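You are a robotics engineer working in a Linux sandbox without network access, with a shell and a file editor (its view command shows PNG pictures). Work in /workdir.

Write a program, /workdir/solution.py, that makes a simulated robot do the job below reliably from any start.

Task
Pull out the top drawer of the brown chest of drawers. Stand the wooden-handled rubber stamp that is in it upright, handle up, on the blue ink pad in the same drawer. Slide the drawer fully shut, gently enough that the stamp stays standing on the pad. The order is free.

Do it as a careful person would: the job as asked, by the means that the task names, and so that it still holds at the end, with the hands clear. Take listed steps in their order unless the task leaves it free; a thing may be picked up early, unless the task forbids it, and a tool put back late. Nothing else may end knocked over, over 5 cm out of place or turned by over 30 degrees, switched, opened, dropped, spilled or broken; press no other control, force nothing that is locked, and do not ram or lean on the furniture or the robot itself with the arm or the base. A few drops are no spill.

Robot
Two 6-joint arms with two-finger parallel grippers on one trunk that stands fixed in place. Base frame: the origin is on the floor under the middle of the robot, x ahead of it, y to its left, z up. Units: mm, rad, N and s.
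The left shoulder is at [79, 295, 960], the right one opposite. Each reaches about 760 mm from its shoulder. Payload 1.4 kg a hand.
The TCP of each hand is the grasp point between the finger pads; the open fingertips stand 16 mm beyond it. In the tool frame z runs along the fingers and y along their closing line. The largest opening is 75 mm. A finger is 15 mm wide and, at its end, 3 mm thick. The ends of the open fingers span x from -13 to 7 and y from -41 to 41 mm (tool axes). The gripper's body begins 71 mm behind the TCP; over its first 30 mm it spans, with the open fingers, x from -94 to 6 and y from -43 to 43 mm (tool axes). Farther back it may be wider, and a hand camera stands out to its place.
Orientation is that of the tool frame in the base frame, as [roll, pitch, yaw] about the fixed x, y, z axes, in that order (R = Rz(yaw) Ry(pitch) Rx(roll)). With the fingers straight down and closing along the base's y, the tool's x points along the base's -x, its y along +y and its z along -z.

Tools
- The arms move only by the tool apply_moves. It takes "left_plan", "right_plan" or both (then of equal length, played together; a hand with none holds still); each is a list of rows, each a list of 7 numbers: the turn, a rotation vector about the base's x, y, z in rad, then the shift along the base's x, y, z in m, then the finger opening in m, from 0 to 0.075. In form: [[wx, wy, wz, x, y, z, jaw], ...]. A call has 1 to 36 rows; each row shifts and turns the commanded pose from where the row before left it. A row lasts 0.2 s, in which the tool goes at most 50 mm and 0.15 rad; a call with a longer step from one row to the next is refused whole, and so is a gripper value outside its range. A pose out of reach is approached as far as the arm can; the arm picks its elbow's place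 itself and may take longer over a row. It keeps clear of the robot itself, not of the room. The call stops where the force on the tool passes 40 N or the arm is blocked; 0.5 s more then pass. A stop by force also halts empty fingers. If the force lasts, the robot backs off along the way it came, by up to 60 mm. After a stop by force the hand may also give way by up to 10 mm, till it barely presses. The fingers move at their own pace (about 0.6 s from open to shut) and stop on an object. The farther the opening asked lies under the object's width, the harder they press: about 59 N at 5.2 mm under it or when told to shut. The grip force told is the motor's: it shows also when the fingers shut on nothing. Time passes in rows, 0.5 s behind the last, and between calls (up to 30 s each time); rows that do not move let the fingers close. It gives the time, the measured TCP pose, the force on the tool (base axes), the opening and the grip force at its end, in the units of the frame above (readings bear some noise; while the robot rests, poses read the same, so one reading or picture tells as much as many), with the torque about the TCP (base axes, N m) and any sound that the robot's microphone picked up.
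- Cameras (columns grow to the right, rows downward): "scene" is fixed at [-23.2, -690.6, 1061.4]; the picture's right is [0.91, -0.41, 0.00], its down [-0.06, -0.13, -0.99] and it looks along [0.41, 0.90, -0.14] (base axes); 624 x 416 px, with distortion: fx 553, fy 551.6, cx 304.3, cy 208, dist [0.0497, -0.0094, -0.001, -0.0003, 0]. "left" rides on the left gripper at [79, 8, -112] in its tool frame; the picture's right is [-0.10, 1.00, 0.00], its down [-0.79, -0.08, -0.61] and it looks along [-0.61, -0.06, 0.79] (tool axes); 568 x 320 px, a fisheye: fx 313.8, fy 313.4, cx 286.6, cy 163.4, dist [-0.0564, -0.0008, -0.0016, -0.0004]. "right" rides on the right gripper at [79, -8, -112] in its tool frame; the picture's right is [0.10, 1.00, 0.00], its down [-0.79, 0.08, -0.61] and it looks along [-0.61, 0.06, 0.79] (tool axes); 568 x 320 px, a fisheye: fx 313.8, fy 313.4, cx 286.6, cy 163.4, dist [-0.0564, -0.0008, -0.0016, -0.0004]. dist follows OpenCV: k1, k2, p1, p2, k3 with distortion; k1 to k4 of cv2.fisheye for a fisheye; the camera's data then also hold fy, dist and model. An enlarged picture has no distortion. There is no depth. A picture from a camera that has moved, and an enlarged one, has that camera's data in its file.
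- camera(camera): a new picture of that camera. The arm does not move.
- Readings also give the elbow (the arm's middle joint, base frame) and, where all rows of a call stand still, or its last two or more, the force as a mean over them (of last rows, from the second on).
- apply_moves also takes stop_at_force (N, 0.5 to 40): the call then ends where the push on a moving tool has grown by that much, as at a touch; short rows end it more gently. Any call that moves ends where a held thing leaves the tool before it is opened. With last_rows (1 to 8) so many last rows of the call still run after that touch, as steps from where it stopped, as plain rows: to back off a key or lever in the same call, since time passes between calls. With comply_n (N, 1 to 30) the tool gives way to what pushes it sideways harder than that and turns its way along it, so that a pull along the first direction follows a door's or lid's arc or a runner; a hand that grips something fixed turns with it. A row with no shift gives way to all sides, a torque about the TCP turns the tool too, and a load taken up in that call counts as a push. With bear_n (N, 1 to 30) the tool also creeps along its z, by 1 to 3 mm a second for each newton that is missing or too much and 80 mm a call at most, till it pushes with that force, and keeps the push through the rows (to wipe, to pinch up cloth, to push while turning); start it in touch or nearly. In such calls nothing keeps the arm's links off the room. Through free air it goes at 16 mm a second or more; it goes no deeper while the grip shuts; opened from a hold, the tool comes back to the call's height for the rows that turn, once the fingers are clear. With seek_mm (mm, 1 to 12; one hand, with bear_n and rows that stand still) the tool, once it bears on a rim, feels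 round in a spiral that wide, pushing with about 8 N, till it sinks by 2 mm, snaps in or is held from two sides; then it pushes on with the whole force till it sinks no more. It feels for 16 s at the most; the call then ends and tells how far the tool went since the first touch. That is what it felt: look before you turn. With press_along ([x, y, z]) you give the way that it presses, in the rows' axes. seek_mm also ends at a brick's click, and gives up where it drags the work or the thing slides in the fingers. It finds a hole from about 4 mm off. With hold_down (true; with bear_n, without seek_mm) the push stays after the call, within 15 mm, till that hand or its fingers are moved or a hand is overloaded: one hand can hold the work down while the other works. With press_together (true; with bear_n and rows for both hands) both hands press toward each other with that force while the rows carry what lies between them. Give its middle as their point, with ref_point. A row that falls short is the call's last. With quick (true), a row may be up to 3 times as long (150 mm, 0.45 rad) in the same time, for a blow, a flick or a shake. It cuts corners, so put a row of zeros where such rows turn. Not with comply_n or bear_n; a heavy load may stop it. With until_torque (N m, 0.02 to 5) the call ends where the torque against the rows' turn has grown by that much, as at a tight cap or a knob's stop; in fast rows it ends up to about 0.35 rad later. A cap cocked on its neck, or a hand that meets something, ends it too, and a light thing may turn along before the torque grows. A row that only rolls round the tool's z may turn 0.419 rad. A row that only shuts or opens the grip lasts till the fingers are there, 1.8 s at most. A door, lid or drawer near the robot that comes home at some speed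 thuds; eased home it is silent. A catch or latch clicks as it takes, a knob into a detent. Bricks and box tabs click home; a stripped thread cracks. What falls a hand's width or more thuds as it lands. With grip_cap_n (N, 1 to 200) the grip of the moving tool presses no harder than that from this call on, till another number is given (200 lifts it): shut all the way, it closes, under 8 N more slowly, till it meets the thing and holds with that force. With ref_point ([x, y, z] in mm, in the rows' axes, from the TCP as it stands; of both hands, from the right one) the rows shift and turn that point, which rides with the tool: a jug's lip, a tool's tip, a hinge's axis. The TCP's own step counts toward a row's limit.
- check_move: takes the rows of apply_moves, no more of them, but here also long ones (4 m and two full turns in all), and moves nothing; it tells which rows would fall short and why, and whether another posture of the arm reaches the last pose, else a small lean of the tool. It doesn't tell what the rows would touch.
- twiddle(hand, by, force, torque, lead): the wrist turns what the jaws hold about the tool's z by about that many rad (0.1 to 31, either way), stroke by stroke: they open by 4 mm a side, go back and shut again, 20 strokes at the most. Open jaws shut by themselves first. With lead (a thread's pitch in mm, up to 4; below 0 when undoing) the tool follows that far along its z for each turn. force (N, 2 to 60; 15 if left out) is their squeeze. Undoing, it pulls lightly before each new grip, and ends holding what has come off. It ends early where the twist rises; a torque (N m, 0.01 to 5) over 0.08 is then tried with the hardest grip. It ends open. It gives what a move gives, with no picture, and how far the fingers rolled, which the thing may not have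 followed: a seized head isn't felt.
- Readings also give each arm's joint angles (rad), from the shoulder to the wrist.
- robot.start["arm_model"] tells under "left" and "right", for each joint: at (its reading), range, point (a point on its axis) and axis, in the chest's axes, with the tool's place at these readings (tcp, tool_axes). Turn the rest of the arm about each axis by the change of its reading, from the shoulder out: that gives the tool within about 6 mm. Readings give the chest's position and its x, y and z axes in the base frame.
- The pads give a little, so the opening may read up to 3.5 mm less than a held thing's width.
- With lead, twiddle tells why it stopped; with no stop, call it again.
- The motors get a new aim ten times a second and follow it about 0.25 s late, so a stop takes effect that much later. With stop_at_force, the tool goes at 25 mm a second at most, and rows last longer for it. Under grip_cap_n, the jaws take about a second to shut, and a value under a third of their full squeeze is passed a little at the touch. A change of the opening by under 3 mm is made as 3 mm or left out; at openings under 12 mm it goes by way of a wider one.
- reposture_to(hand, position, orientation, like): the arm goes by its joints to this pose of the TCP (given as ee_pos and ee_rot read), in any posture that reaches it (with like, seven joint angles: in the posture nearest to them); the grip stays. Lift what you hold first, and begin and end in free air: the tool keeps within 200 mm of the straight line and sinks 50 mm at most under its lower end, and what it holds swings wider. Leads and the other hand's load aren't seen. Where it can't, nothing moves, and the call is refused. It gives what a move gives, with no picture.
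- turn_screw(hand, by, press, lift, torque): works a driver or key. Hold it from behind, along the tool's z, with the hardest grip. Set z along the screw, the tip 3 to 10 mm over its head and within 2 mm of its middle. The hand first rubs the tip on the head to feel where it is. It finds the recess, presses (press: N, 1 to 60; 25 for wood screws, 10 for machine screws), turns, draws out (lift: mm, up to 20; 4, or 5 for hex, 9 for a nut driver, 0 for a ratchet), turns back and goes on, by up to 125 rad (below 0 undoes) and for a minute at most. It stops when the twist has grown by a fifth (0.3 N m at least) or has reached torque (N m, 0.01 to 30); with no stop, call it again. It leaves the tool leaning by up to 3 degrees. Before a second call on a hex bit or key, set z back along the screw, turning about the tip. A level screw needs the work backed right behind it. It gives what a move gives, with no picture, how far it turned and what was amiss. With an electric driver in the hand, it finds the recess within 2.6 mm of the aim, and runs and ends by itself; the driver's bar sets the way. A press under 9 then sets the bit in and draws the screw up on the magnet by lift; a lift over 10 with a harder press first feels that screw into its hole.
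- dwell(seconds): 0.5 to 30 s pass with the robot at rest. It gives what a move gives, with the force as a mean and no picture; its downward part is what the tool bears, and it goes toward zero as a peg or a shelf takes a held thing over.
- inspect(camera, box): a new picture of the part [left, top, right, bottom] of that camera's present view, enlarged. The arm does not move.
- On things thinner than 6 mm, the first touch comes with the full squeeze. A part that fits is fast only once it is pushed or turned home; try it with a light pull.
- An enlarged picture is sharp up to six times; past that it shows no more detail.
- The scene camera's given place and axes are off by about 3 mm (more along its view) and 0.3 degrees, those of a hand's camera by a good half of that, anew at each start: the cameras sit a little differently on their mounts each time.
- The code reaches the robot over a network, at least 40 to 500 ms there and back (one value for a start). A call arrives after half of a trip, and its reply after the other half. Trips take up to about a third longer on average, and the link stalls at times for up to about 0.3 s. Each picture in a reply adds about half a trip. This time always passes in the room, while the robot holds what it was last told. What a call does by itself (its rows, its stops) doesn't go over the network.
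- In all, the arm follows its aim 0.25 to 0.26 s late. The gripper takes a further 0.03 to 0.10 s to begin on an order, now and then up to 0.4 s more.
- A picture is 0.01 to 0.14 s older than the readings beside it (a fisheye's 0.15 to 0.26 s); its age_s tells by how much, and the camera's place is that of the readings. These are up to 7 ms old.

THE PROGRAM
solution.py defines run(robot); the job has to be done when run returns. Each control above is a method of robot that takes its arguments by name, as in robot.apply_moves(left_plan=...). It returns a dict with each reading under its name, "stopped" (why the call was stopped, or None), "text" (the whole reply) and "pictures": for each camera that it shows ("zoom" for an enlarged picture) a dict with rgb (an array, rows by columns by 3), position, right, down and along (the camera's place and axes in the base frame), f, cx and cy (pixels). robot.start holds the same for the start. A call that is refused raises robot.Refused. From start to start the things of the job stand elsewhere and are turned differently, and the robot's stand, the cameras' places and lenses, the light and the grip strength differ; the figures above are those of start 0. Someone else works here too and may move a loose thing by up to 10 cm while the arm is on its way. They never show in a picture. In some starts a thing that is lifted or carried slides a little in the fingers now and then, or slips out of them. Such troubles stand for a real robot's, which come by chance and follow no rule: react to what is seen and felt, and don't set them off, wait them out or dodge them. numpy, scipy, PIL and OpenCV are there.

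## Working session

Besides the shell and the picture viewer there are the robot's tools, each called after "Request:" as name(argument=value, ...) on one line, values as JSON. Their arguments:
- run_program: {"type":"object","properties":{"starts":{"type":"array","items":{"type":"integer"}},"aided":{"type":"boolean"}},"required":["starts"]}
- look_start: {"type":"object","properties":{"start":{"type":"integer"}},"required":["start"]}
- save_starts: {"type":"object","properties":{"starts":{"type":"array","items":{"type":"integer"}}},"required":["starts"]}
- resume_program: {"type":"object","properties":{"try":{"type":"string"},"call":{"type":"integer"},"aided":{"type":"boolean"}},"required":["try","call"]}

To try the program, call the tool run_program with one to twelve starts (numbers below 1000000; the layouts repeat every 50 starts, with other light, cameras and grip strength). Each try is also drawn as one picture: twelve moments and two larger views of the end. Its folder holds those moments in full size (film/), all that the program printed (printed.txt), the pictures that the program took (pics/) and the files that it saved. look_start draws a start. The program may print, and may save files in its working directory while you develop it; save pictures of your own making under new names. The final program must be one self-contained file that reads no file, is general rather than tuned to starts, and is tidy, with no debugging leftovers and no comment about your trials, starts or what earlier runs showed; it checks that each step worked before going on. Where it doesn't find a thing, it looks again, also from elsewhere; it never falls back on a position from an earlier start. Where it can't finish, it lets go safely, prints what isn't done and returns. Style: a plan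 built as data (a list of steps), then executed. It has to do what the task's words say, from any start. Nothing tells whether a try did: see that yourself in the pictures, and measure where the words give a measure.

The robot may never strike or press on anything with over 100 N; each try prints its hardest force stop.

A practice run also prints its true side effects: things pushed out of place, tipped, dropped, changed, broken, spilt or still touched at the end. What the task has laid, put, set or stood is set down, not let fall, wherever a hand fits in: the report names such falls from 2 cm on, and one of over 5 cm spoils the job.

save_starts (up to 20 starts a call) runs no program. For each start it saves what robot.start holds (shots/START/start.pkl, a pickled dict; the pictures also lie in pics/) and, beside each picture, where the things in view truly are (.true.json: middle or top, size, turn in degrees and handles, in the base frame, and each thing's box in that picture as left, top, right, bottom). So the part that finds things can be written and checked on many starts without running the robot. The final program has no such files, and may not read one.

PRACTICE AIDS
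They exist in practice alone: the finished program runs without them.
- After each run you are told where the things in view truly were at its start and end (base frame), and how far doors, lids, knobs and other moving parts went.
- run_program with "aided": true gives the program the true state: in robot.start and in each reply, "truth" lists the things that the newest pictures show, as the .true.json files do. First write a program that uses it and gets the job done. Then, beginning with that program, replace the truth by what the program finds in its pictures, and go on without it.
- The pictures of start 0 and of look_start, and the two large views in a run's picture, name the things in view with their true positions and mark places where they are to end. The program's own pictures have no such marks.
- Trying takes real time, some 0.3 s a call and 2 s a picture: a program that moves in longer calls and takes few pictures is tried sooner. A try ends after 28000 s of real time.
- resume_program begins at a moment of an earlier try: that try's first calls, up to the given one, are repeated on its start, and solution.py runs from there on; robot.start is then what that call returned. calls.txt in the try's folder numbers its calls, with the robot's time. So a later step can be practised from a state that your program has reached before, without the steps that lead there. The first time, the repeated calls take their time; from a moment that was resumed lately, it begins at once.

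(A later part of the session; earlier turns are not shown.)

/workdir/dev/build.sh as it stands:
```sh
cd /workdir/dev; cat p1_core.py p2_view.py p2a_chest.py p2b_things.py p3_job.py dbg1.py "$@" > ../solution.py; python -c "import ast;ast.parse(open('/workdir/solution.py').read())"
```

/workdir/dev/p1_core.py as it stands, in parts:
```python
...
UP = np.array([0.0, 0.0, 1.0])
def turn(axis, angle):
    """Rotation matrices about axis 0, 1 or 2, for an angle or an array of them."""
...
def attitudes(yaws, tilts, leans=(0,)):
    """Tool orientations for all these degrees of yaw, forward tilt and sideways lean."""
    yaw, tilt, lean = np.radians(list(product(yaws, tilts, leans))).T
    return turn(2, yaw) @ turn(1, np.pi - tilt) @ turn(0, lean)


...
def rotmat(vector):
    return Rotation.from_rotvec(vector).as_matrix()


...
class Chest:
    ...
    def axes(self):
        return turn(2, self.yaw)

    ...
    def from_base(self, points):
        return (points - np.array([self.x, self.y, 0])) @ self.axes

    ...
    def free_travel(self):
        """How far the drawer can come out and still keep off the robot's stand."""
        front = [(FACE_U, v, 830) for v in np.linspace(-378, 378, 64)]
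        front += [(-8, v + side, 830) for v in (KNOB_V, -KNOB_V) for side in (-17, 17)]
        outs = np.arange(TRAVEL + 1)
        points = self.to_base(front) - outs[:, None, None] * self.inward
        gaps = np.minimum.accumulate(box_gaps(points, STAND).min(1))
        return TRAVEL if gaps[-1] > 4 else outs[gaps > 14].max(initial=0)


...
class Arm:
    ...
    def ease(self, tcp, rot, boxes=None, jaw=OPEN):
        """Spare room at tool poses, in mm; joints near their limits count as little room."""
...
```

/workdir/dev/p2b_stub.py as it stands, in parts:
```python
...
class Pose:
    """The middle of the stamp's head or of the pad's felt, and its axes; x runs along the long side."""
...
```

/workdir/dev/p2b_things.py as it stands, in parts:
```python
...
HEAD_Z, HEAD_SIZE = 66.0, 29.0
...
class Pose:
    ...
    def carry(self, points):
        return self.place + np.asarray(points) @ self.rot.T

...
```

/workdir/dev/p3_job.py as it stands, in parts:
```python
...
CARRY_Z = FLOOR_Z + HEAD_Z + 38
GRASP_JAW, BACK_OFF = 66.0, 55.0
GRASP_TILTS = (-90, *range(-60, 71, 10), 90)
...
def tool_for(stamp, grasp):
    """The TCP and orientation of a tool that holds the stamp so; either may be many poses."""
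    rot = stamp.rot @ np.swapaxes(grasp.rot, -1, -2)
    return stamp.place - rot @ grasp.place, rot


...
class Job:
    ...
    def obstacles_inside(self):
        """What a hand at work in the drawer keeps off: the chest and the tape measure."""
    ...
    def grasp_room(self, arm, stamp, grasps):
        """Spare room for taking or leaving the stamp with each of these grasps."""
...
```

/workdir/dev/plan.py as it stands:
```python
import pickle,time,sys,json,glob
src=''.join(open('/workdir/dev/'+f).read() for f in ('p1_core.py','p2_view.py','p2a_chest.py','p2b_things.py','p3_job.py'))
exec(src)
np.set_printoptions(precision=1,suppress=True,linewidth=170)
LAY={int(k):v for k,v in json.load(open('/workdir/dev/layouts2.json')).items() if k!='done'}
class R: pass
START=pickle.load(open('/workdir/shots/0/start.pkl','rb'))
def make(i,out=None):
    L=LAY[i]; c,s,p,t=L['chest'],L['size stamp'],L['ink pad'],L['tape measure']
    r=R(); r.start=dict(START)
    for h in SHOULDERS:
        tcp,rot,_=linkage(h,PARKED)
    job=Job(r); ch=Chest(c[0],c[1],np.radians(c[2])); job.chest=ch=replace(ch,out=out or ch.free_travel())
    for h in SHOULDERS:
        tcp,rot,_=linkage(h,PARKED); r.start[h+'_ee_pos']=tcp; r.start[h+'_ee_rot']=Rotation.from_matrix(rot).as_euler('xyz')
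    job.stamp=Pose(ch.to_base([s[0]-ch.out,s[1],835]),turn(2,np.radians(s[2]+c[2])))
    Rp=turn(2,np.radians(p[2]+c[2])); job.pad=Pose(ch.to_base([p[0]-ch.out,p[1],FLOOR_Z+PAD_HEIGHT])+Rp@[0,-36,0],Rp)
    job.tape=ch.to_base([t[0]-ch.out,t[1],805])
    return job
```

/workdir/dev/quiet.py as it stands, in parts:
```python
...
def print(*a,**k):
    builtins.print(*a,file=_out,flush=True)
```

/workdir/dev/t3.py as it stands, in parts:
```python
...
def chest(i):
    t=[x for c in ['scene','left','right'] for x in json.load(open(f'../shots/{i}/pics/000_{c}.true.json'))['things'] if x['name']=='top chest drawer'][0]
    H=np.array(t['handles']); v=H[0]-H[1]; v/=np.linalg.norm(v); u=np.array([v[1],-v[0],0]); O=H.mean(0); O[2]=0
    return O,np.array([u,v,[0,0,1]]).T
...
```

```bash
cd /workdir/dev; cat > t69.py <<'E'
from plan import *
def table(i,out,slant,jaw):
    j=make(i,out); boxes=j.obstacles_inside(); inw=j.chest.inward
    def room(arm,stamp,g):
        tcps,rots=tool_for(stamp,g); r=np.full(len(tcps),30.)
        for shift in (0,(CARRY_Z-stamp.place[2])*(UP-slant*inw),-BACK_OFF*rots[...,2]):
            ok=r>-30; r[ok]=np.minimum(r[ok],arm.ease((tcps+shift)[ok],rots[ok],boxes,jaw))
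        return r
    for tau in (15,25,32):
      row=[]
      for arm in j.arms:
        for L in (15,28):
            g=Pose(np.array([-3.,0,2]),np.swapaxes(attitudes(range(0,360,10),range(-70,71,10),(-L,0,L)),1,2))
            T=rotmat(-np.radians(tau)*j.chest.axes[:,1]); edge=j.pad.place-(15+29)*inw
            goal=Pose(edge+T@(29*inw+HEAD_Z*UP),T@j.chest.axes)
            r=room(arm,goal,g); k=r.argmax()
            row.append(f'{arm.hand[0]}{L}: {r.max():.0f} {(tool_for(goal,g)[1][k][:,2]@j.chest.axes).round(1)}')
      print(i,out,'slant',slant,'jaw',jaw,'tau',tau,j.chest.from_base(goal.place).round(),' | '.join(row))
for slant,jaw in ((0,66),(0,50),(1,50)):
    table(18,243,slant,jaw)
E
python t69.py
```

```text
18 243 slant 0 jaw 66 tau 15 [ 51.  77. 854.] l15: -17 [ 1.  -0.2 -0.3] | l28: -16 [ 1.  -0.  -0.2] | r15: -17 [ 1.   0.2 -0.3] | r28: -4 [ 0.8  0.2 -0.5]
18 243 slant 0 jaw 66 tau 25 [ 39.  77. 855.] l15: -11 [ 1.  -0.  -0.3] | l28: -11 [ 0.9 -0.  -0.5] | r15: -14 [ 0.9  0.4 -0.1] | r28: -0 [ 0.8  0.3 -0.6]
18 243 slant 0 jaw 66 tau 32 [ 30.  77. 854.] l15: -8 [ 1.  -0.  -0.3] | l28: -9 [ 0.8 -0.5 -0.3] | r15: -10 [ 0.9  0.1 -0.3] | r28: 2 [ 0.7  0.4 -0.6]
18 243 slant 0 jaw 50 tau 15 [ 51.  77. 854.] l15: -15 [ 0.9 -0.2 -0.2] | l28: -15 [ 1.   0.1 -0.2] | r15: -15 [ 0.9  0.2 -0.2] | r28: -4 [ 0.8  0.2 -0.5]
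18 243 slant 0 jaw 50 tau 25 [ 39.  77. 855.] l15: -11 [ 1.  -0.  -0.3] | l28: -5 [ 0.9 -0.  -0.5] | r15: -12 [ 0.9  0.5 -0.1] | r28: 1 [ 0.8  0.3 -0.6]
18 243 slant 0 jaw 50 tau 32 [ 30.  77. 854.] l15: -5 [ 0.8 -0.2 -0.6] | l28: -4 [ 0.9 -0.3 -0.3] | r15: -7 [ 0.7  0.7 -0.1] | r28: 2 [ 0.7  0.4 -0.6]
18 243 slant 1 jaw 50 tau 15 [ 51.  77. 854.] l15: -12 [ 1.  -0.  -0.3] | l28: -12 [ 1.  -0.  -0.3] | r15: -15 [ 1.   0.2 -0.3] | r28: -4 [ 0.8  0.2 -0.5]
18 243 slant 1 jaw 50 tau 25 [ 39.  77. 855.] l15: -7 [ 1.  -0.1 -0.2] | l28: 2 [ 0.9 -0.  -0.5] | r15: -7 [ 1.   0.1 -0.2] | r28: 1 [ 0.8  0.3 -0.6]
18 243 slant 1 jaw 50 tau 32 [ 30.  77. 854.] l15: 1 [ 0.8 -0.2 -0.6] | l28: 6 [ 0.8  0.2 -0.5] | r15: -1 [ 0.7  0.7 -0.1] | r28: 5 [ 0.7  0.7 -0.2]
```

```bash
cd /workdir/dev; cat > t70.py <<'E'
from plan import *
j=make(18,243); inw=j.chest.inward
for a,b in ((22,19),(30,19),(36,19),(40,22)):
    s=np.sign(-inw@j.pad.rot)[:2]
    place=j.pad.carry([s[0]*a,s[1]*b,HEAD_Z]); row=[]
    for arm in j.arms:
        for L in (15,25):
            g=Pose(np.array([-3.,0,2]),np.swapaxes(attitudes(range(0,360,10),GRASP_TILTS,(-L,0,L)),1,2))
            r=j.grasp_room(arm,Pose(place,j.pad.rot),g); k=r.argmax()
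            r0=j.grasp_room(arm,j.stamp,g)
            both=max(np.minimum(r0,j.grasp_room(arm,Pose(place,turn(2,j.pad.yaw+q+f)),g)).max() for q in (0,-.17,.17,-.34,.34) for f in (0,np.pi))
            R=tool_for(Pose(place,j.pad.rot),g)[1][k]
            row.append(f'{arm.hand[0]}{L}: {r.max():.0f} both {both:.0f} z{(R[:,2]@j.chest.axes).round(1)} x{(R[:,0]@j.chest.axes).round(1)}')
    print(j.chest.from_base(place).round(),'\n   '+'\n   '.join(row))
E
python t70.py; sed -n 105,150p ../runs/038_start133/out.txt | cut -c1-170
```

```text
[ 56.  76. 848.] 
   l15: -15 both -19 z[ 0.9  0.  -0.3] x[-0.3 -0.  -0.9]
   l25: -15 both -16 z[ 0.9  0.  -0.3] x[-0.3 -0.  -0.9]
   r15: -19 both -23 z[ 0.9  0.1 -0.3] x[-0.3  0.  -0.9]
   r25: -17 both -23 z[ 0.9  0.3 -0.3] x[-0.3 -0.2 -0.9]
[ 50.  70. 848.] 
   l15: -14 both -19 z[ 0.9 -0.1 -0.3] x[-0.3  0.  -0.9]
   l25: -14 both -16 z[ 0.9 -0.1 -0.3] x[-0.3  0.  -0.9]
   r15: -15 both -23 z[ 0.9  0.3 -0.3] x[-0.3 -0.2 -0.9]
   r25: -15 both -23 z[ 0.9  0.2 -0.3] x[-0.3 -0.1 -0.9]
[ 45.  66. 848.] 
   l15: -14 both -17 z[ 0.9  0.1 -0.3] x[-0.3 -0.1 -0.9]
   l25: -13 both -16 z[ 0.9  0.1 -0.3] x[-0.3 -0.2 -0.9]
   r15: -14 both -21 z[ 0.9  0.2 -0.3] x[-0.3 -0.1 -0.9]
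   r25: -14 both -20 z[ 0.9  0.2 -0.3] x[-0.3 -0.1 -0.9]
[ 40.  65. 848.] 
   l15: -12 both -15 z[ 0.9 -0.2 -0.3] x[-0.3  0.2 -0.9]
   l25: -11 both -16 z[ 0.9 -0.2 -0.3] x[-0.3  0.2 -0.9]
   r15: -14 both -20 z[ 0.9  0.2 -0.3] x[-0.3 -0.1 -0.9]
   r25: -4 both -16 z[ 0.8  0.2 -0.6] x[ 0.6 -0.2  0.8]
  76 camera picture/look/look_closely/survey/action [('top ches', 224.7, ''), ('size sta', [475.0, -230.0, 808.0], 0), ('ink pad', [693.0, -102.0, 777.0], 0)]
seen {'stamp': 'm0.97 s0.95 o0.4', 'ink pad': 'm0.95 s0.77 o0.4'}
STATE [592.5 -90.9 -44.4 224.9] (array([  10.6, -184.9,  835. ]), 56) (array([ 49.7,  23.2, 782.5]), -76) [ -50.8 -252.6  805. ]
STEP pick up the stamp
move right pad z [ 0.2 -0.8 -0.6] [ 0.6 -0.5 -0.6] [ 49.7  23.2 848.5] -10
  77 t=204 r trace/travel/come_near n=36 at [ 463.1 -154.8 1113.9] off [  7.1  25.5 233.8] F [-4.5 -4.7 -4.2] w 65.9  
  78 t=208 r trace/travel/come_near n=18 at [ 459.7 -181.6  888. ] off [ 3.7 -1.3  7.9] F [ 1.5 -1.   2.4] w 65.9  
  79 t=210 r settle/come_near/take_stamp n=2 at [ 459.8 -183.3  885.4] off [ 3.8 -3.   5.3] F [ 2.2 -2.3  4.6] w 65.9  
  80 t=211 r settle/come_near/take_stamp n=2 at [ 457.4 -184.3  879.6] off [ 1.4 -4.  -0.5] F [ 1.6 -4.3  3.8] w 65.9  
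  81 t=212 r settle/come_near/take_stamp n=2 at [ 457.9 -183.8  879.5] off [ 1.9 -3.5 -0.6] F [7.1 1.  0.3] w 65.9  
  82 camera picture/look/see_stamp/take_stamp/action [('top ches', 224.8, ''), ('size sta', [475.0, -229.0, 808.0], 0), ('ink pad', [693.0, -102.0, 777.0], 0)]
follow stamp m0.99 s0.97 o1.5 [ 7.4 -0.7  4.1]
  83 t=215 r trace/glide/take_stamp n=5 at [ 468.7 -201.9  865.8] off [-0.4 -0.5 -1.6] F [1.  0.7 0.2] w 65.9  
  84 t=217 r trace/glide/take_stamp n=6 at [ 478.  -232.1  840.9] off [ 0.4 -0.5 -1.7] F [ 3.7  4.4 -1.2] w 65.9  
  85 camera picture/look/see_stamp/take_stamp/action [('top ches', 224.8, ''), ('size sta', [475.0, -229.0, 808.0], 0), ('ink pad', [693.0, -102.0, 777.0], 0)]
follow stamp m0.91 s0.06 o0.5 [ 0.6 -0.7  3.7]
  86 t=220 r grip/take_stamp/action n=2 at [ 477.5 -232.9  839.8] off [-0.1 -1.3 -2.8] F [1.  1.9 0. ] w 28.9  
  87 t=223 r trace/glide/take_stamp n=8 at [ 477.5 -232.2  873.3] off [-0.   0.7 -4.5] F [-0.8  0.9 -2.6] w 28.9  
  88 camera picture/look/see_held_stamp/take_stamp/action [('top ches', 224.8, ''), ('size sta', [474.0, -230.0, 842.0], 0), ('ink pad', [693.0, -102.0, 777.0], 0)]
held m0.99 s0.66 o0.8 [ 1.5 -2.   0.8] [-2.2  0.9 -1.2]
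STATE [592.5 -90.9 -44.4 224.9] (array([  19.2, -181.2,  870.6]), 55) (array([ 49.7,  23.2, 782.5]), -76) [ -50.8 -252.6  805. ]
STEP stand the stamp on the pad
move right pad z [ 0.2 -0.8 -0.6] [ 0.7 -0.4 -0.6] [ 39.7  23.2 848.5] -10
peeked
move right pad z [ 0.2 -0.8 -0.6] [ 0.7 -0.4 -0.6] [ 39.7  23.2 848.5] -10
  89 t=229 r trace/put_stamp/action n=20 at [ 634.7 -102.3  878.8] off [ 0.1 -0.1 -0.9] F [-5.6 -3.7  0.6] w 28.9  
  90 camera picture/look/see_held_stamp/put_stamp/action [('top ches', 224.8, ''), ('size sta', [630.0, -102.0, 850.0], 2), ('ink pad', [693.0, -102.0, 777.0], 0)]
held m0.99 s0.24 o0.1 [-0.3  0.5  0.3] [ 0.8 -2.5  1.1]
follow ink pad m0.00 s0.01 o1.0 [15.  -4.   0.5]
  91 t=232 r trace/glide/put_stamp n=2 at [ 634.2 -102.7  879.4] off [-0.4 -0.5 -0.3] F [-1.5 -0.9 -0.8] w 28.9  
  92 t=233 r trace/glide/set_down n=3 at [ 634.4 -102.7  874.3] off [-0.2 -0.5 -0.4] F [0.  1.5 2.3] w 28.9  
  93 t=235 r trace/glide/set_down n=3 at [ 635.2 -102.5  867.8] off [ 0.6 -0.3 -1.9] F [-6.7 -4.2  0. ] w 28.9  
  94 t=236 r trace/glide/set_down n=3 at [ 634.2 -101.7  865.7] off [-0.4  0.5  1. ] F [ 2.5  1.9 -0.2] w 28.9  
  95 t=238 r trace/glide/set_down n=4 at [ 634.2 -101.9  860.1] off [-0.4  0.3  0.4] F [-1.  -0.2  0.6] w 28.9  
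  96 t=240 r trace/glide/set_down n=3 at [ 634.3 -102.5  853.5] off [-0.3 -0.3 -1.2] F [0.1 0.6 0.9] w 28.9  
  97 t=241 r trace/glide/set_down n=3 at [ 635.2 -102.5  853.1] off [ 0.6 -0.3  3.4] F [0.1 1.6 1.9] w 28.9  
  98 t=243 r trace/glide/set_down n=4 at [ 635.3 -101.7  852.8] off [0.7 0.5 8.1] F [-5.7 -3.9  2.5] w 28.9  
  99 t=244 r relax/put_stamp/action n=2 at [ 635.9 -103.   853.8] off [ 1.3 -0.8  9.1] F [ 4.1  3.3 -1. ] w 28.9  
  100 t=246 r grip/release/put_stamp n=2 at [ 635.6 -102.7  853.5] off [-0.3  0.3 -0.3] F [-0.3 -0.8  0.7] w 65.9  
  101 t=248 r trace/glide/release n=7 at [598.4 -79.1 879.9] off [-1.2 -0.2 -7.7] F [ 3.3  3.  -1.7] w 65.9  
STATE [592.5 -90.9 -44.4 224.9] (array([ 39.7,  23.2, 848.5]), 94) (array([ 49.7,  23.2, 782.5]), -76) [ -50.8 -252.6  805. ]
STEP see that the stamp stands on the pad
  102 t=258 r trace/travel/face n=36 at [ 492.3  -63.2 1016. ] off [-8.4 29.9 35.2] F [2.  0.8 1.7] w 74.9  
  103 t=259 r trace/travel/face n=3 at [498.1 -93.7 978. ] off [-2.6 -0.6 -2.8] F [-8.1 -3.3 -2.2] w 74.9  
  104 camera picture/look/look_closely/check_stamp/action [('top ches', 224.8, ''), ('size sta', [636.0, -100.0, 824.0], 4), ('ink pad', [695.0, -102.0, 777.0], 0)]
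follow stamp m0.91 s0.98 o1.4 [-1.8 -2.1 -3.3]
```

```bash
cd /workdir/dev; sed -i 's/outs\[gaps > 14\]/outs[gaps > 9]/' p1_core.py; grep -n "gaps > 9" p1_core.py; sh build.sh
```

```text
217:        return TRAVEL if gaps[-1] > 4 else outs[gaps > 9].max(initial=0)
```

Request:
run_program(starts=[47,597,533,583,542,537,514,516,530,531,532,534], aided=true)

```text
start 47: the program ran to its end; ended at 276 s after 113 calls; force stops 0; side effects: none; picture: runs/041_start47/film.png
truly, at the start (base frame, mm): top chest drawer middle [705.0, 0.0, 810.0], slid to 0.0 (shut 0.0, open 343.0); heel strap middle [600.0, 280.0, 1015.0], turned to 0.0 degrees (shut 0.0, open 150.0); heel strap middle [600.0, 190.0, 1015.0], turned to 0.0 degrees (shut 0.0, open 150.0); right finished sandal middle [651.0, 279.0, 991.0], turned 0.0 degrees; index card middle [670.0, -80.0, 951.0], turned -90.0 degrees; left finished sandal middle [651.0, 191.0, 991.0], turned 0.0 degrees; marker pen middle [630.0, -270.0, 959.0], turned -80.0 degrees
truly, at the end (base frame, mm): top chest drawer middle [705.0, 0.0, 810.0], slid to -0.0 (shut 0.0, open 343.0); size stamp middle [812.0, 195.0, 822.0], turned 179.0 degrees; ink pad middle [815.0, 160.0, 777.0], turned 174.0 degrees; heel strap middle [600.0, 280.0, 1015.0], turned to 0.0 degrees (shut 0.0, open 150.0); heel strap middle [600.0, 190.0, 1015.0], turned to 0.0 degrees (shut 0.0, open 150.0); marker pen middle [630.0, -270.0, 959.0], turned -80.0 degrees; right finished sandal middle [651.0, 279.0, 991.0], turned 0.0 degrees
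truly, parts that move: top chest drawer slides from 0 (shut) to 343 (open) mm: 0 at the start, 0 to 343 on the way, -0 at the end; heel strap turns from 0 (shut) to 150 (open) degrees: 0 at the start, 0 to 0 on the way, 0 at the end; heel strap turns from 0 (shut) to 150 (open) degrees: 0 at the start, 0 to 0 on the way, 0 at the end; second chest drawer slides from 0 (shut) to 343 (open) mm: 0 at the start, 0 to 0 on the way, 0 at the end; kitchen scale tare button slides from 0 (shut) to 2 (open) mm: -0 at the start, -0 to -0 on the way, -0 at the end; heel strap turns from 0 (shut) to 150 (open) degrees: 0 at the start, 0 to 0 on the way, 0 at the end
RESULT [4.6 1.4] -15.1
The stamp stands on the ink pad and the drawer is shut.

start 597: the program ran to its end; ended at 281 s after 108 calls; force stops 0; side effects: none; picture: runs/041_start597/film.png
truly, at the start (base frame, mm): top chest drawer middle [705.0, 0.0, 810.0], slid to 0.0 (shut 0.0, open 343.0); heel strap middle [600.0, 280.0, 1015.0], turned to 0.0 degrees (shut 0.0, open 150.0); heel strap middle [600.0, 190.0, 1015.0], turned to 0.0 degrees (shut 0.0, open 150.0); right finished sandal middle [651.0, 279.0, 991.0], turned 0.0 degrees; left finished sandal middle [651.0, 191.0, 991.0], turned 0.0 degrees; index card middle [670.0, -80.0, 951.0], turned -90.0 degrees; marker pen middle [630.0, -270.0, 959.0], turned -80.0 degrees
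truly, at the end (base frame, mm): top chest drawer middle [705.0, 0.0, 810.0], slid to -0.0 (shut 0.0, open 343.0); size stamp middle [813.0, 193.0, 822.0], turned 177.0 degrees; ink pad middle [816.0, 160.0, 777.0], turned 174.0 degrees; heel strap middle [600.0, 280.0, 1015.0], turned to 0.0 degrees (shut 0.0, open 150.0); heel strap middle [600.0, 190.0, 1015.0], turned to 0.0 degrees (shut 0.0, open 150.0); marker pen middle [630.0, -270.0, 959.0], turned -80.0 degrees; right finished sandal middle [651.0, 279.0, 991.0], turned 0.0 degrees
truly, parts that move: top chest drawer slides from 0 (shut) to 343 (open) mm: 0 at the start, 0 to 343 on the way, -0 at the end; heel strap turns from 0 (shut) to 150 (open) degrees: 0 at the start, 0 to 0 on the way, 0 at the end; heel strap turns from 0 (shut) to 150 (open) degrees: 0 at the start, 0 to 0 on the way, 0 at the end; second chest drawer slides from 0 (shut) to 343 (open) mm: 0 at the start, 0 to 0 on the way, 0 at the end; third chest drawer slides from 0 (shut) to 343 (open) mm: 0 at the start, 0 to 0 on the way, 0 at the end; heel strap turns from 0 (shut) to 150 (open) degrees: 0 at the start, 0 to 0 on the way, 0 at the end; kitchen scale tare button slides from 0 (shut) to 2 (open) mm: -0 at the start, -0 to -0 on the way, -0 at the end
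RESULT [4.6 1.7] -15.6
The stamp stands on the ink pad and the drawer is shut.

start 533: the program ran to its end; ended at 320 s after 140 calls; force stops 1, the hardest at 40 N; side effects: none; picture: runs/041_start533/film.png
truly, at the start (base frame, mm): top chest drawer middle [710.0, -215.0, 810.0], slid to 0.0 (shut 0.0, open 343.0); marker pen middle [467.0, -353.0, 959.0], turned -125.0 degrees; index card middle [629.0, -247.0, 951.0], turned -135.0 degrees; kitchen scale tare button middle [494.0, -473.0, 969.0], slid to -0.0 (shut 0.0, open 2.0)
truly, at the end (base frame, mm): top chest drawer middle [710.0, -215.0, 810.0], slid to -0.0 (shut 0.0, open 343.0); marker pen middle [467.0, -353.0, 959.0], turned -125.0 degrees; kitchen scale tare button middle [494.0, -473.0, 969.0], slid to -0.0 (shut 0.0, open 2.0); bundle of vamps middle [223.0, -676.0, 964.0], turned -45.0 degrees; index card middle [629.0, -247.0, 951.0], turned -135.0 degrees; kitchen scale middle [594.0, -495.0, 959.0], turned -135.0 degrees
truly, parts that move: top chest drawer slides from 0 (shut) to 343 (open) mm: 0 at the start, 0 to 227.9 on the way, -0 at the end; kitchen scale tare button slides from 0 (shut) to 2 (open) mm: -0 at the start, -0 to -0 on the way, -0 at the end; heel strap turns from 0 (shut) to 150 (open) degrees: 0 at the start, 0 to 0 on the way, 0 at the end; heel strap turns from 0 (shut) to 150 (open) degrees: 0 at the start, 0 to 0 on the way, 0 at the end; second chest drawer slides from 0 (shut) to 343 (open) mm: 0 at the start, 0 to 0 on the way, 0 at the end; heel strap turns from 0 (shut) to 150 (open) degrees: 0 at the start, 0 to 0 on the way, 0 at the end
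Could not pick up the stamp: no hand can take the stamp to the pad.
Could not pick up the stamp: no hand can take the stamp to the pad.
RESULT [-16.4 -18.9] 3.8
Could not see that its sole is within the felt: the stamp is too near the felt's edge.
RESULT [-5.6  1.2] -15.4
Could not slide the drawer shut: the left arm was stopped (stopped in row 3 (left hand): the force on the tool passed its limit at 40 N (the readings are from after the stop); the commanded pose is now the measured one).
The stamp stands on the ink pad and the drawer is shut.

start 583: the program ran to its end; ended at 250 s after 117 calls; force stops 0; side effects: none; picture: runs/041_start583/film.png
truly, at the start (base frame, mm): top chest drawer middle [710.0, -215.0, 810.0], slid to 0.0 (shut 0.0, open 343.0); marker pen middle [467.0, -353.0, 959.0], turned -125.0 degrees; index card middle [629.0, -247.0, 951.0], turned -135.0 degrees; kitchen scale tare button middle [494.0, -473.0, 969.0], slid to -0.0 (shut 0.0, open 2.0)
truly, at the end (base frame, mm): top chest drawer middle [710.0, -215.0, 810.0], slid to -0.0 (shut 0.0, open 343.0); size stamp middle [804.0, -258.0, 822.0], turned 94.0 degrees; ink pad middle [855.0, -262.0, 777.0], turned -79.0 degrees; marker pen middle [467.0, -353.0, 959.0], turned -125.0 degrees; kitchen scale tare button middle [494.0, -473.0, 969.0], slid to -0.0 (shut 0.0, open 2.0); bundle of vamps middle [223.0, -676.0, 964.0], turned -45.0 degrees; index card middle [629.0, -247.0, 951.0], turned -135.0 degrees; tape measure middle [539.0, -398.0, 803.0], turned -115.0 degrees; kitchen scale middle [594.0, -495.0, 959.0], turned -135.0 degrees
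truly, parts that move: top chest drawer slides from 0 (shut) to 343 (open) mm: 0 at the start, 0 to 225.7 on the way, -0 at the end; kitchen scale tare button slides from 0 (shut) to 2 (open) mm: -0 at the start, -0 to -0 on the way, -0 at the end; heel strap turns from 0 (shut) to 150 (open) degrees: 0 at the start, 0 to 0 on the way, 0 at the end; heel strap turns from 0 (shut) to 150 (open) degrees: 0 at the start, 0 to 0 on the way, 0 at the end; second chest drawer slides from 0 (shut) to 343 (open) mm: 0 at the start, 0 to 0 on the way, 0 at the end; heel strap turns from 0 (shut) to 150 (open) degrees: 0 at the start, 0 to 0 on the way, 0 at the end
RESULT [14.8 21.3] 6.8
Could not see that its sole is within the felt: the stamp is too near the felt's edge.
RESULT [14.1 10.9] -7.1
The stamp stands on the ink pad and the drawer is shut.

start 542: the program ran to its end; ended at 260 s after 110 calls; force stops 0; side effects: none; picture: runs/041_start542/film.png
truly, at the start (base frame, mm): top chest drawer middle [755.0, 0.0, 810.0], slid to 0.0 (shut 0.0, open 343.0); heel strap middle [650.0, 280.0, 1015.0], turned to 0.0 degrees (shut 0.0, open 150.0); heel strap middle [650.0, 190.0, 1015.0], turned to 0.0 degrees (shut 0.0, open 150.0); right finished sandal middle [701.0, 279.0, 991.0], turned 0.0 degrees; left finished sandal middle [701.0, 191.0, 991.0], turned 0.0 degrees; index card middle [720.0, -80.0, 951.0], turned -90.0 degrees
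truly, at the end (base frame, mm): top chest drawer middle [755.0, 0.0, 810.0], slid to -0.0 (shut 0.0, open 343.0); size stamp middle [785.0, 39.0, 822.0], turned 49.0 degrees; ink pad middle [766.0, 69.0, 777.0], turned 30.0 degrees; heel strap middle [650.0, 280.0, 1015.0], turned to 0.0 degrees (shut 0.0, open 150.0); marker pen middle [680.0, -270.0, 959.0], turned -80.0 degrees; heel strap middle [650.0, 190.0, 1015.0], turned to 0.0 degrees (shut 0.0, open 150.0)
truly, parts that move: top chest drawer slides from 0 (shut) to 343 (open) mm: 0 at the start, 0 to 343 on the way, -0 at the end; heel strap turns from 0 (shut) to 150 (open) degrees: 0 at the start, 0 to 0 on the way, 0 at the end; heel strap turns from 0 (shut) to 150 (open) degrees: 0 at the start, 0 to 0 on the way, 0 at the end; second chest drawer slides from 0 (shut) to 343 (open) mm: 0 at the start, 0 to 0 on the way, 0 at the end; heel strap turns from 0 (shut) to 150 (open) degrees: 0 at the start, 0 to 0 on the way, 0 at the end
RESULT [2.5 1.1] -9.1
Could not slide the drawer shut: something holds the right hand back.
The stamp stands on the ink pad and the drawer is shut.

start 537: the program ran to its end; ended at 543 s after 199 calls; force stops 3, the hardest at 74 N; side effects: none; picture: runs/041_start537/film.png
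truly, at the start (base frame, mm): top chest drawer middle [855.0, -50.0, 810.0], slid to 0.0 (shut 0.0, open 343.0); heel strap middle [750.0, 140.0, 1015.0], turned to 0.0 degrees (shut 0.0, open 150.0); heel strap middle [750.0, 230.0, 1015.0], turned to 0.0 degrees (shut 0.0, open 150.0)
truly, at the end (base frame, mm): top chest drawer middle [512.0, -50.0, 810.0], slid to 343.0 (shut 0.0, open 343.0); size stamp middle [642.0, 175.0, 823.0], turned 73.0 degrees; ink pad middle [647.0, 148.0, 777.0], turned -132.0 degrees
truly, parts that move: top chest drawer slides from 0 (shut) to 343 (open) mm: 0 at the start, 0 to 343 on the way, 343 at the end; heel strap turns from 0 (shut) to 150 (open) degrees: 0 at the start, 0 to 0 on the way, 0 at the end; heel strap turns from 0 (shut) to 150 (open) degrees: 0 at the start, 0 to 0 on the way, 0 at the end; second chest drawer slides from 0 (shut) to 343 (open) mm: 0 at the start, 0 to 0 on the way, 0 at the end; heel strap turns from 0 (shut) to 150 (open) degrees: 0 at the start, 0 to 0 on the way, 0 at the end; kitchen scale tare button slides from 0 (shut) to 2 (open) mm: -0 at the start, -0 to -0 on the way, -0 at the end
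RESULT [ 22.3 -17.2] 8.7
Could not see that its sole is within the felt: the stamp is too near the felt's edge.
Could not pick up the stamp: the stamp has moved.
Could not pick up the stamp: the left arm was stopped (stopped in row 7 (left hand): the force on the tool passed its limit at 48 N (the readings are from after the stop); the commanded pose is now the measured one).
Could not pick up the stamp: the left arm was stopped (stopped in row 6 (left hand): the force on the tool passed its limit at 74 N (the readings are from after the stop); the commanded pose is now the measured one).
Could not pick up the stamp: the left arm was stopped (stopped in row 7 (left hand): the force on the tool passed its limit at 54 N (the readings are from after the stop); the commanded pose is now the measured one).
Could not pick up the stamp: the stamp has moved.
Could not pick up the stamp: the stamp has moved.
Not done: find the stamp and the ink pad; pick up the stamp; stand the stamp on the pad; see that the stamp stands on the pad; see that its sole is within the felt; slide the drawer shut; take the hands clear

start 514: the program ran to its end; ended at 287 s after 120 calls; force stops 0; side effects: none; picture: runs/041_start514/film.png
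truly, at the start (base frame, mm): top chest drawer middle [705.0, 0.0, 810.0], slid to 0.0 (shut 0.0, open 343.0); heel strap middle [600.0, 280.0, 1015.0], turned to 0.0 degrees (shut 0.0, open 150.0); heel strap middle [600.0, 190.0, 1015.0], turned to 0.0 degrees (shut 0.0, open 150.0); right finished sandal middle [651.0, 279.0, 991.0], turned 0.0 degrees; left finished sandal middle [651.0, 191.0, 991.0], turned 0.0 degrees; index card middle [670.0, -80.0, 951.0], turned -90.0 degrees; marker pen middle [630.0, -270.0, 959.0], turned -80.0 degrees
truly, at the end (base frame, mm): top chest drawer middle [705.0, 0.0, 810.0], slid to -0.0 (shut 0.0, open 343.0); size stamp middle [758.0, 97.0, 822.0], turned -26.0 degrees; ink pad middle [739.0, 62.0, 777.0], turned 154.0 degrees; heel strap middle [600.0, 280.0, 1015.0], turned to 0.0 degrees (shut 0.0, open 150.0); heel strap middle [600.0, 190.0, 1015.0], turned to 0.0 degrees (shut 0.0, open 150.0); marker pen middle [630.0, -270.0, 959.0], turned -80.0 degrees; right finished sandal middle [651.0, 279.0, 991.0], turned 0.0 degrees
truly, parts that move: top chest drawer slides from 0 (shut) to 343 (open) mm: 0 at the start, 0 to 343 on the way, -0 at the end; heel strap turns from 0 (shut) to 150 (open) degrees: 0 at the start, 0 to 0 on the way, 0 at the end; heel strap turns from 0 (shut) to 150 (open) degrees: 0 at the start, 0 to 0 on the way, 0 at the end; second chest drawer slides from 0 (shut) to 343 (open) mm: 0 at the start, 0 to 0 on the way, 0 at the end; kitchen scale tare button slides from 0 (shut) to 2 (open) mm: -0 at the start, -0 to -0 on the way, -0 at the end
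RESULT [ 0.  -1.8] -17.2
The stamp stands on the ink pad and the drawer is shut.

start 516: the program ran to its end; ended at 272 s after 113 calls; force stops 0; side effects: none; picture: runs/041_start516/film.png
truly, at the start (base frame, mm): top chest drawer middle [705.0, 0.0, 810.0], slid to 0.0 (shut 0.0, open 343.0); heel strap middle [600.0, 280.0, 1015.0], turned to 0.0 degrees (shut 0.0, open 150.0); heel strap middle [600.0, 190.0, 1015.0], turned to 0.0 degrees (shut 0.0, open 150.0); right finished sandal middle [651.0, 279.0, 991.0], turned 0.0 degrees; index card middle [670.0, -80.0, 951.0], turned -90.0 degrees; left finished sandal middle [651.0, 191.0, 991.0], turned 0.0 degrees
truly, at the end (base frame, mm): top chest drawer middle [705.0, 0.0, 810.0], slid to -0.0 (shut 0.0, open 343.0); size stamp middle [729.0, 204.0, 822.0], turned -91.0 degrees; ink pad middle [769.0, 200.0, 777.0], turned -92.0 degrees; heel strap middle [600.0, 280.0, 1015.0], turned to 0.0 degrees (shut 0.0, open 150.0); heel strap middle [600.0, 190.0, 1015.0], turned to 0.0 degrees (shut 0.0, open 150.0); marker pen middle [630.0, -270.0, 959.0], turned -80.0 degrees; right finished sandal middle [651.0, 279.0, 991.0], turned 0.0 degrees
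truly, parts that move: top chest drawer slides from 0 (shut) to 343 (open) mm: 0 at the start, 0 to 343 on the way, -0 at the end; heel strap turns from 0 (shut) to 150 (open) degrees: 0 at the start, 0 to 0 on the way, 0 at the end; heel strap turns from 0 (shut) to 150 (open) degrees: 0 at the start, 0 to 0 on the way, 0 at the end; second chest drawer slides from 0 (shut) to 343 (open) mm: 0 at the start, 0 to 0 on the way, 0 at the end
RESULT [2.9 3. ] -16.0
The stamp stands on the ink pad and the drawer is shut.

start 530: the program ran to its end; ended at 226 s after 96 calls; force stops 0; side effects: none; picture: runs/041_start530/film.png
truly, at the start (base frame, mm): top chest drawer middle [755.0, -100.0, 810.0], slid to 0.0 (shut 0.0, open 343.0); heel strap middle [650.0, 90.0, 1015.0], turned to 0.0 degrees (shut 0.0, open 150.0); heel strap middle [650.0, 180.0, 1015.0], turned to 0.0 degrees (shut 0.0, open 150.0); index card middle [720.0, -180.0, 951.0], turned -90.0 degrees; left finished sandal middle [701.0, 91.0, 991.0], turned 0.0 degrees; right finished sandal middle [701.0, 179.0, 991.0], turned 0.0 degrees
truly, at the end (base frame, mm): top chest drawer middle [755.0, -100.0, 810.0], slid to -0.0 (shut 0.0, open 343.0); size stamp middle [743.0, 31.0, 822.0], turned 162.0 degrees; ink pad middle [748.0, 67.0, 777.0], turned -11.0 degrees; heel strap middle [650.0, 180.0, 1015.0], turned to 0.0 degrees (shut 0.0, open 150.0)
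truly, parts that move: top chest drawer slides from 0 (shut) to 343 (open) mm: 0 at the start, 0 to 343 on the way, -0 at the end; heel strap turns from 0 (shut) to 150 (open) degrees: 0 at the start, 0 to 0 on the way, 0 at the end; heel strap turns from 0 (shut) to 150 (open) degrees: 0 at the start, 0 to 0 on the way, 0 at the end; heel strap turns from 0 (shut) to 150 (open) degrees: 0 at the start, 0 to 0 on the way, 0 at the end; second chest drawer slides from 0 (shut) to 343 (open) mm: 0 at the start, 0 to 0 on the way, 0 at the end
RESULT [-2.6 -1.5] -14.0
The stamp stands on the ink pad and the drawer is shut.

start 531: the program ran to its end; ended at 505 s after 211 calls; force stops 1, the hardest at 41 N; side effects: none; picture: runs/041_start531/film.png
truly, at the start (base frame, mm): top chest drawer middle [755.0, 0.0, 810.0], slid to 0.0 (shut 0.0, open 343.0); heel strap middle [650.0, 280.0, 1015.0], turned to 0.0 degrees (shut 0.0, open 150.0); heel strap middle [650.0, 190.0, 1015.0], turned to 0.0 degrees (shut 0.0, open 150.0); right finished sandal middle [701.0, 279.0, 991.0], turned 0.0 degrees; left finished sandal middle [701.0, 191.0, 991.0], turned 0.0 degrees
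truly, at the end (base frame, mm): top chest drawer middle [412.0, 0.0, 810.0], slid to 343.0 (shut 0.0, open 343.0); size stamp middle [484.0, 94.0, 808.0], turned 13.0 degrees; ink pad middle [447.0, 241.0, 777.0], turned 50.0 degrees; tape measure middle [386.0, -70.0, 803.0], turned -70.0 degrees; heel strap middle [650.0, 280.0, 1015.0], turned to 0.0 degrees (shut 0.0, open 150.0); heel strap middle [650.0, 190.0, 1015.0], turned to 0.0 degrees (shut 0.0, open 150.0)
truly, parts that move: top chest drawer slides from 0 (shut) to 343 (open) mm: 0 at the start, 0 to 343 on the way, 343 at the end; heel strap turns from 0 (shut) to 150 (open) degrees: 0 at the start, 0 to 0 on the way, 0 at the end; heel strap turns from 0 (shut) to 150 (open) degrees: 0 at the start, 0 to 0 on the way, 0 at the end; second chest drawer slides from 0 (shut) to 343 (open) mm: 0 at the start, 0 to 0 on the way, 0 at the end
Could not pull out the top drawer: the right arm was stopped (stopped in row 13 (right hand): the force on the tool passed its limit at 41 N (the readings are from after the stop); the commanded pose is now the measured one).
Could not pull out the top drawer: something holds the left hand back.
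Could not pull out the top drawer: something holds the left hand back.
Could not pull out the top drawer: something holds the right hand back.
Could not pull out the top drawer: something holds the right hand back.
Could not pull out the top drawer: something holds the left hand back.
Not done: pull out the top drawer; find the stamp and the ink pad; pick up the stamp; stand the stamp on the pad; see that the stamp stands on the pad; see that its sole is within the felt; slide the drawer shut; take the hands clear

start 532: the program ran to its end; ended at 267 s after 99 calls; force stops 0; side effects: none; picture: runs/041_start532/film.png
truly, at the start (base frame, mm): top chest drawer middle [755.0, 0.0, 810.0], slid to 0.0 (shut 0.0, open 343.0); heel strap middle [650.0, 280.0, 1015.0], turned to 0.0 degrees (shut 0.0, open 150.0); heel strap middle [650.0, 190.0, 1015.0], turned to 0.0 degrees (shut 0.0, open 150.0); right finished sandal middle [701.0, 279.0, 991.0], turned 0.0 degrees; left finished sandal middle [701.0, 191.0, 991.0], turned 0.0 degrees; index card middle [720.0, -80.0, 951.0], turned -90.0 degrees
truly, at the end (base frame, mm): top chest drawer middle [755.0, 0.0, 810.0], slid to -0.0 (shut 0.0, open 343.0); size stamp middle [827.0, 182.0, 822.0], turned -95.0 degrees; ink pad middle [790.0, 182.0, 777.0], turned 87.0 degrees; heel strap middle [650.0, 280.0, 1015.0], turned to 0.0 degrees (shut 0.0, open 150.0); heel strap middle [650.0, 190.0, 1015.0], turned to 0.0 degrees (shut 0.0, open 150.0)
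truly, parts that move: top chest drawer slides from 0 (shut) to 343 (open) mm: 0 at the start, 0 to 343 on the way, -0 at the end; heel strap turns from 0 (shut) to 150 (open) degrees: 0 at the start, 0 to 0 on the way, 0 at the end; heel strap turns from 0 (shut) to 150 (open) degrees: 0 at the start, 0 to 0 on the way, 0 at the end; second chest drawer slides from 0 (shut) to 343 (open) mm: 0 at the start, 0 to 0 on the way, 0 at the end; heel strap turns from 0 (shut) to 150 (open) degrees: 0 at the start, 0 to 0 on the way, 0 at the end
RESULT [ 3.3 -1.2] -17.1
The stamp stands on the ink pad and the drawer is shut.

start 534: the program ran to its end; ended at 268 s after 110 calls; force stops 0; side effects: none; picture: runs/041_start534/film.png
truly, at the start (base frame, mm): top chest drawer middle [805.0, -50.0, 810.0], slid to 0.0 (shut 0.0, open 343.0); heel strap middle [700.0, 230.0, 1015.0], turned to 0.0 degrees (shut 0.0, open 150.0); heel strap middle [700.0, 140.0, 1015.0], turned to 0.0 degrees (shut 0.0, open 150.0); right finished sandal middle [751.0, 229.0, 991.0], turned 0.0 degrees; left finished sandal middle [751.0, 141.0, 991.0], turned 0.0 degrees
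truly, at the end (base frame, mm): top chest drawer middle [805.0, -50.0, 810.0], slid to -0.0 (shut 0.0, open 343.0); size stamp middle [754.0, 230.0, 822.0], turned 24.0 degrees; ink pad middle [775.0, 200.0, 777.0], turned -145.0 degrees
truly, parts that move: top chest drawer slides from 0 (shut) to 343 (open) mm: 0 at the start, 0 to 343 on the way, -0 at the end; heel strap turns from 0 (shut) to 150 (open) degrees: 0 at the start, 0 to 0 on the way, 0 at the end; heel strap turns from 0 (shut) to 150 (open) degrees: 0 at the start, 0 to 0 on the way, 0 at the end; second chest drawer slides from 0 (shut) to 343 (open) mm: 0 at the start, 0 to 0 on the way, 0 at the end; heel strap turns from 0 (shut) to 150 (open) degrees: 0 at the start, 0 to 0 on the way, 0 at the end
RESULT [-0.1 -0.5] -13.8
The stamp stands on the ink pad and the drawer is shut.
```

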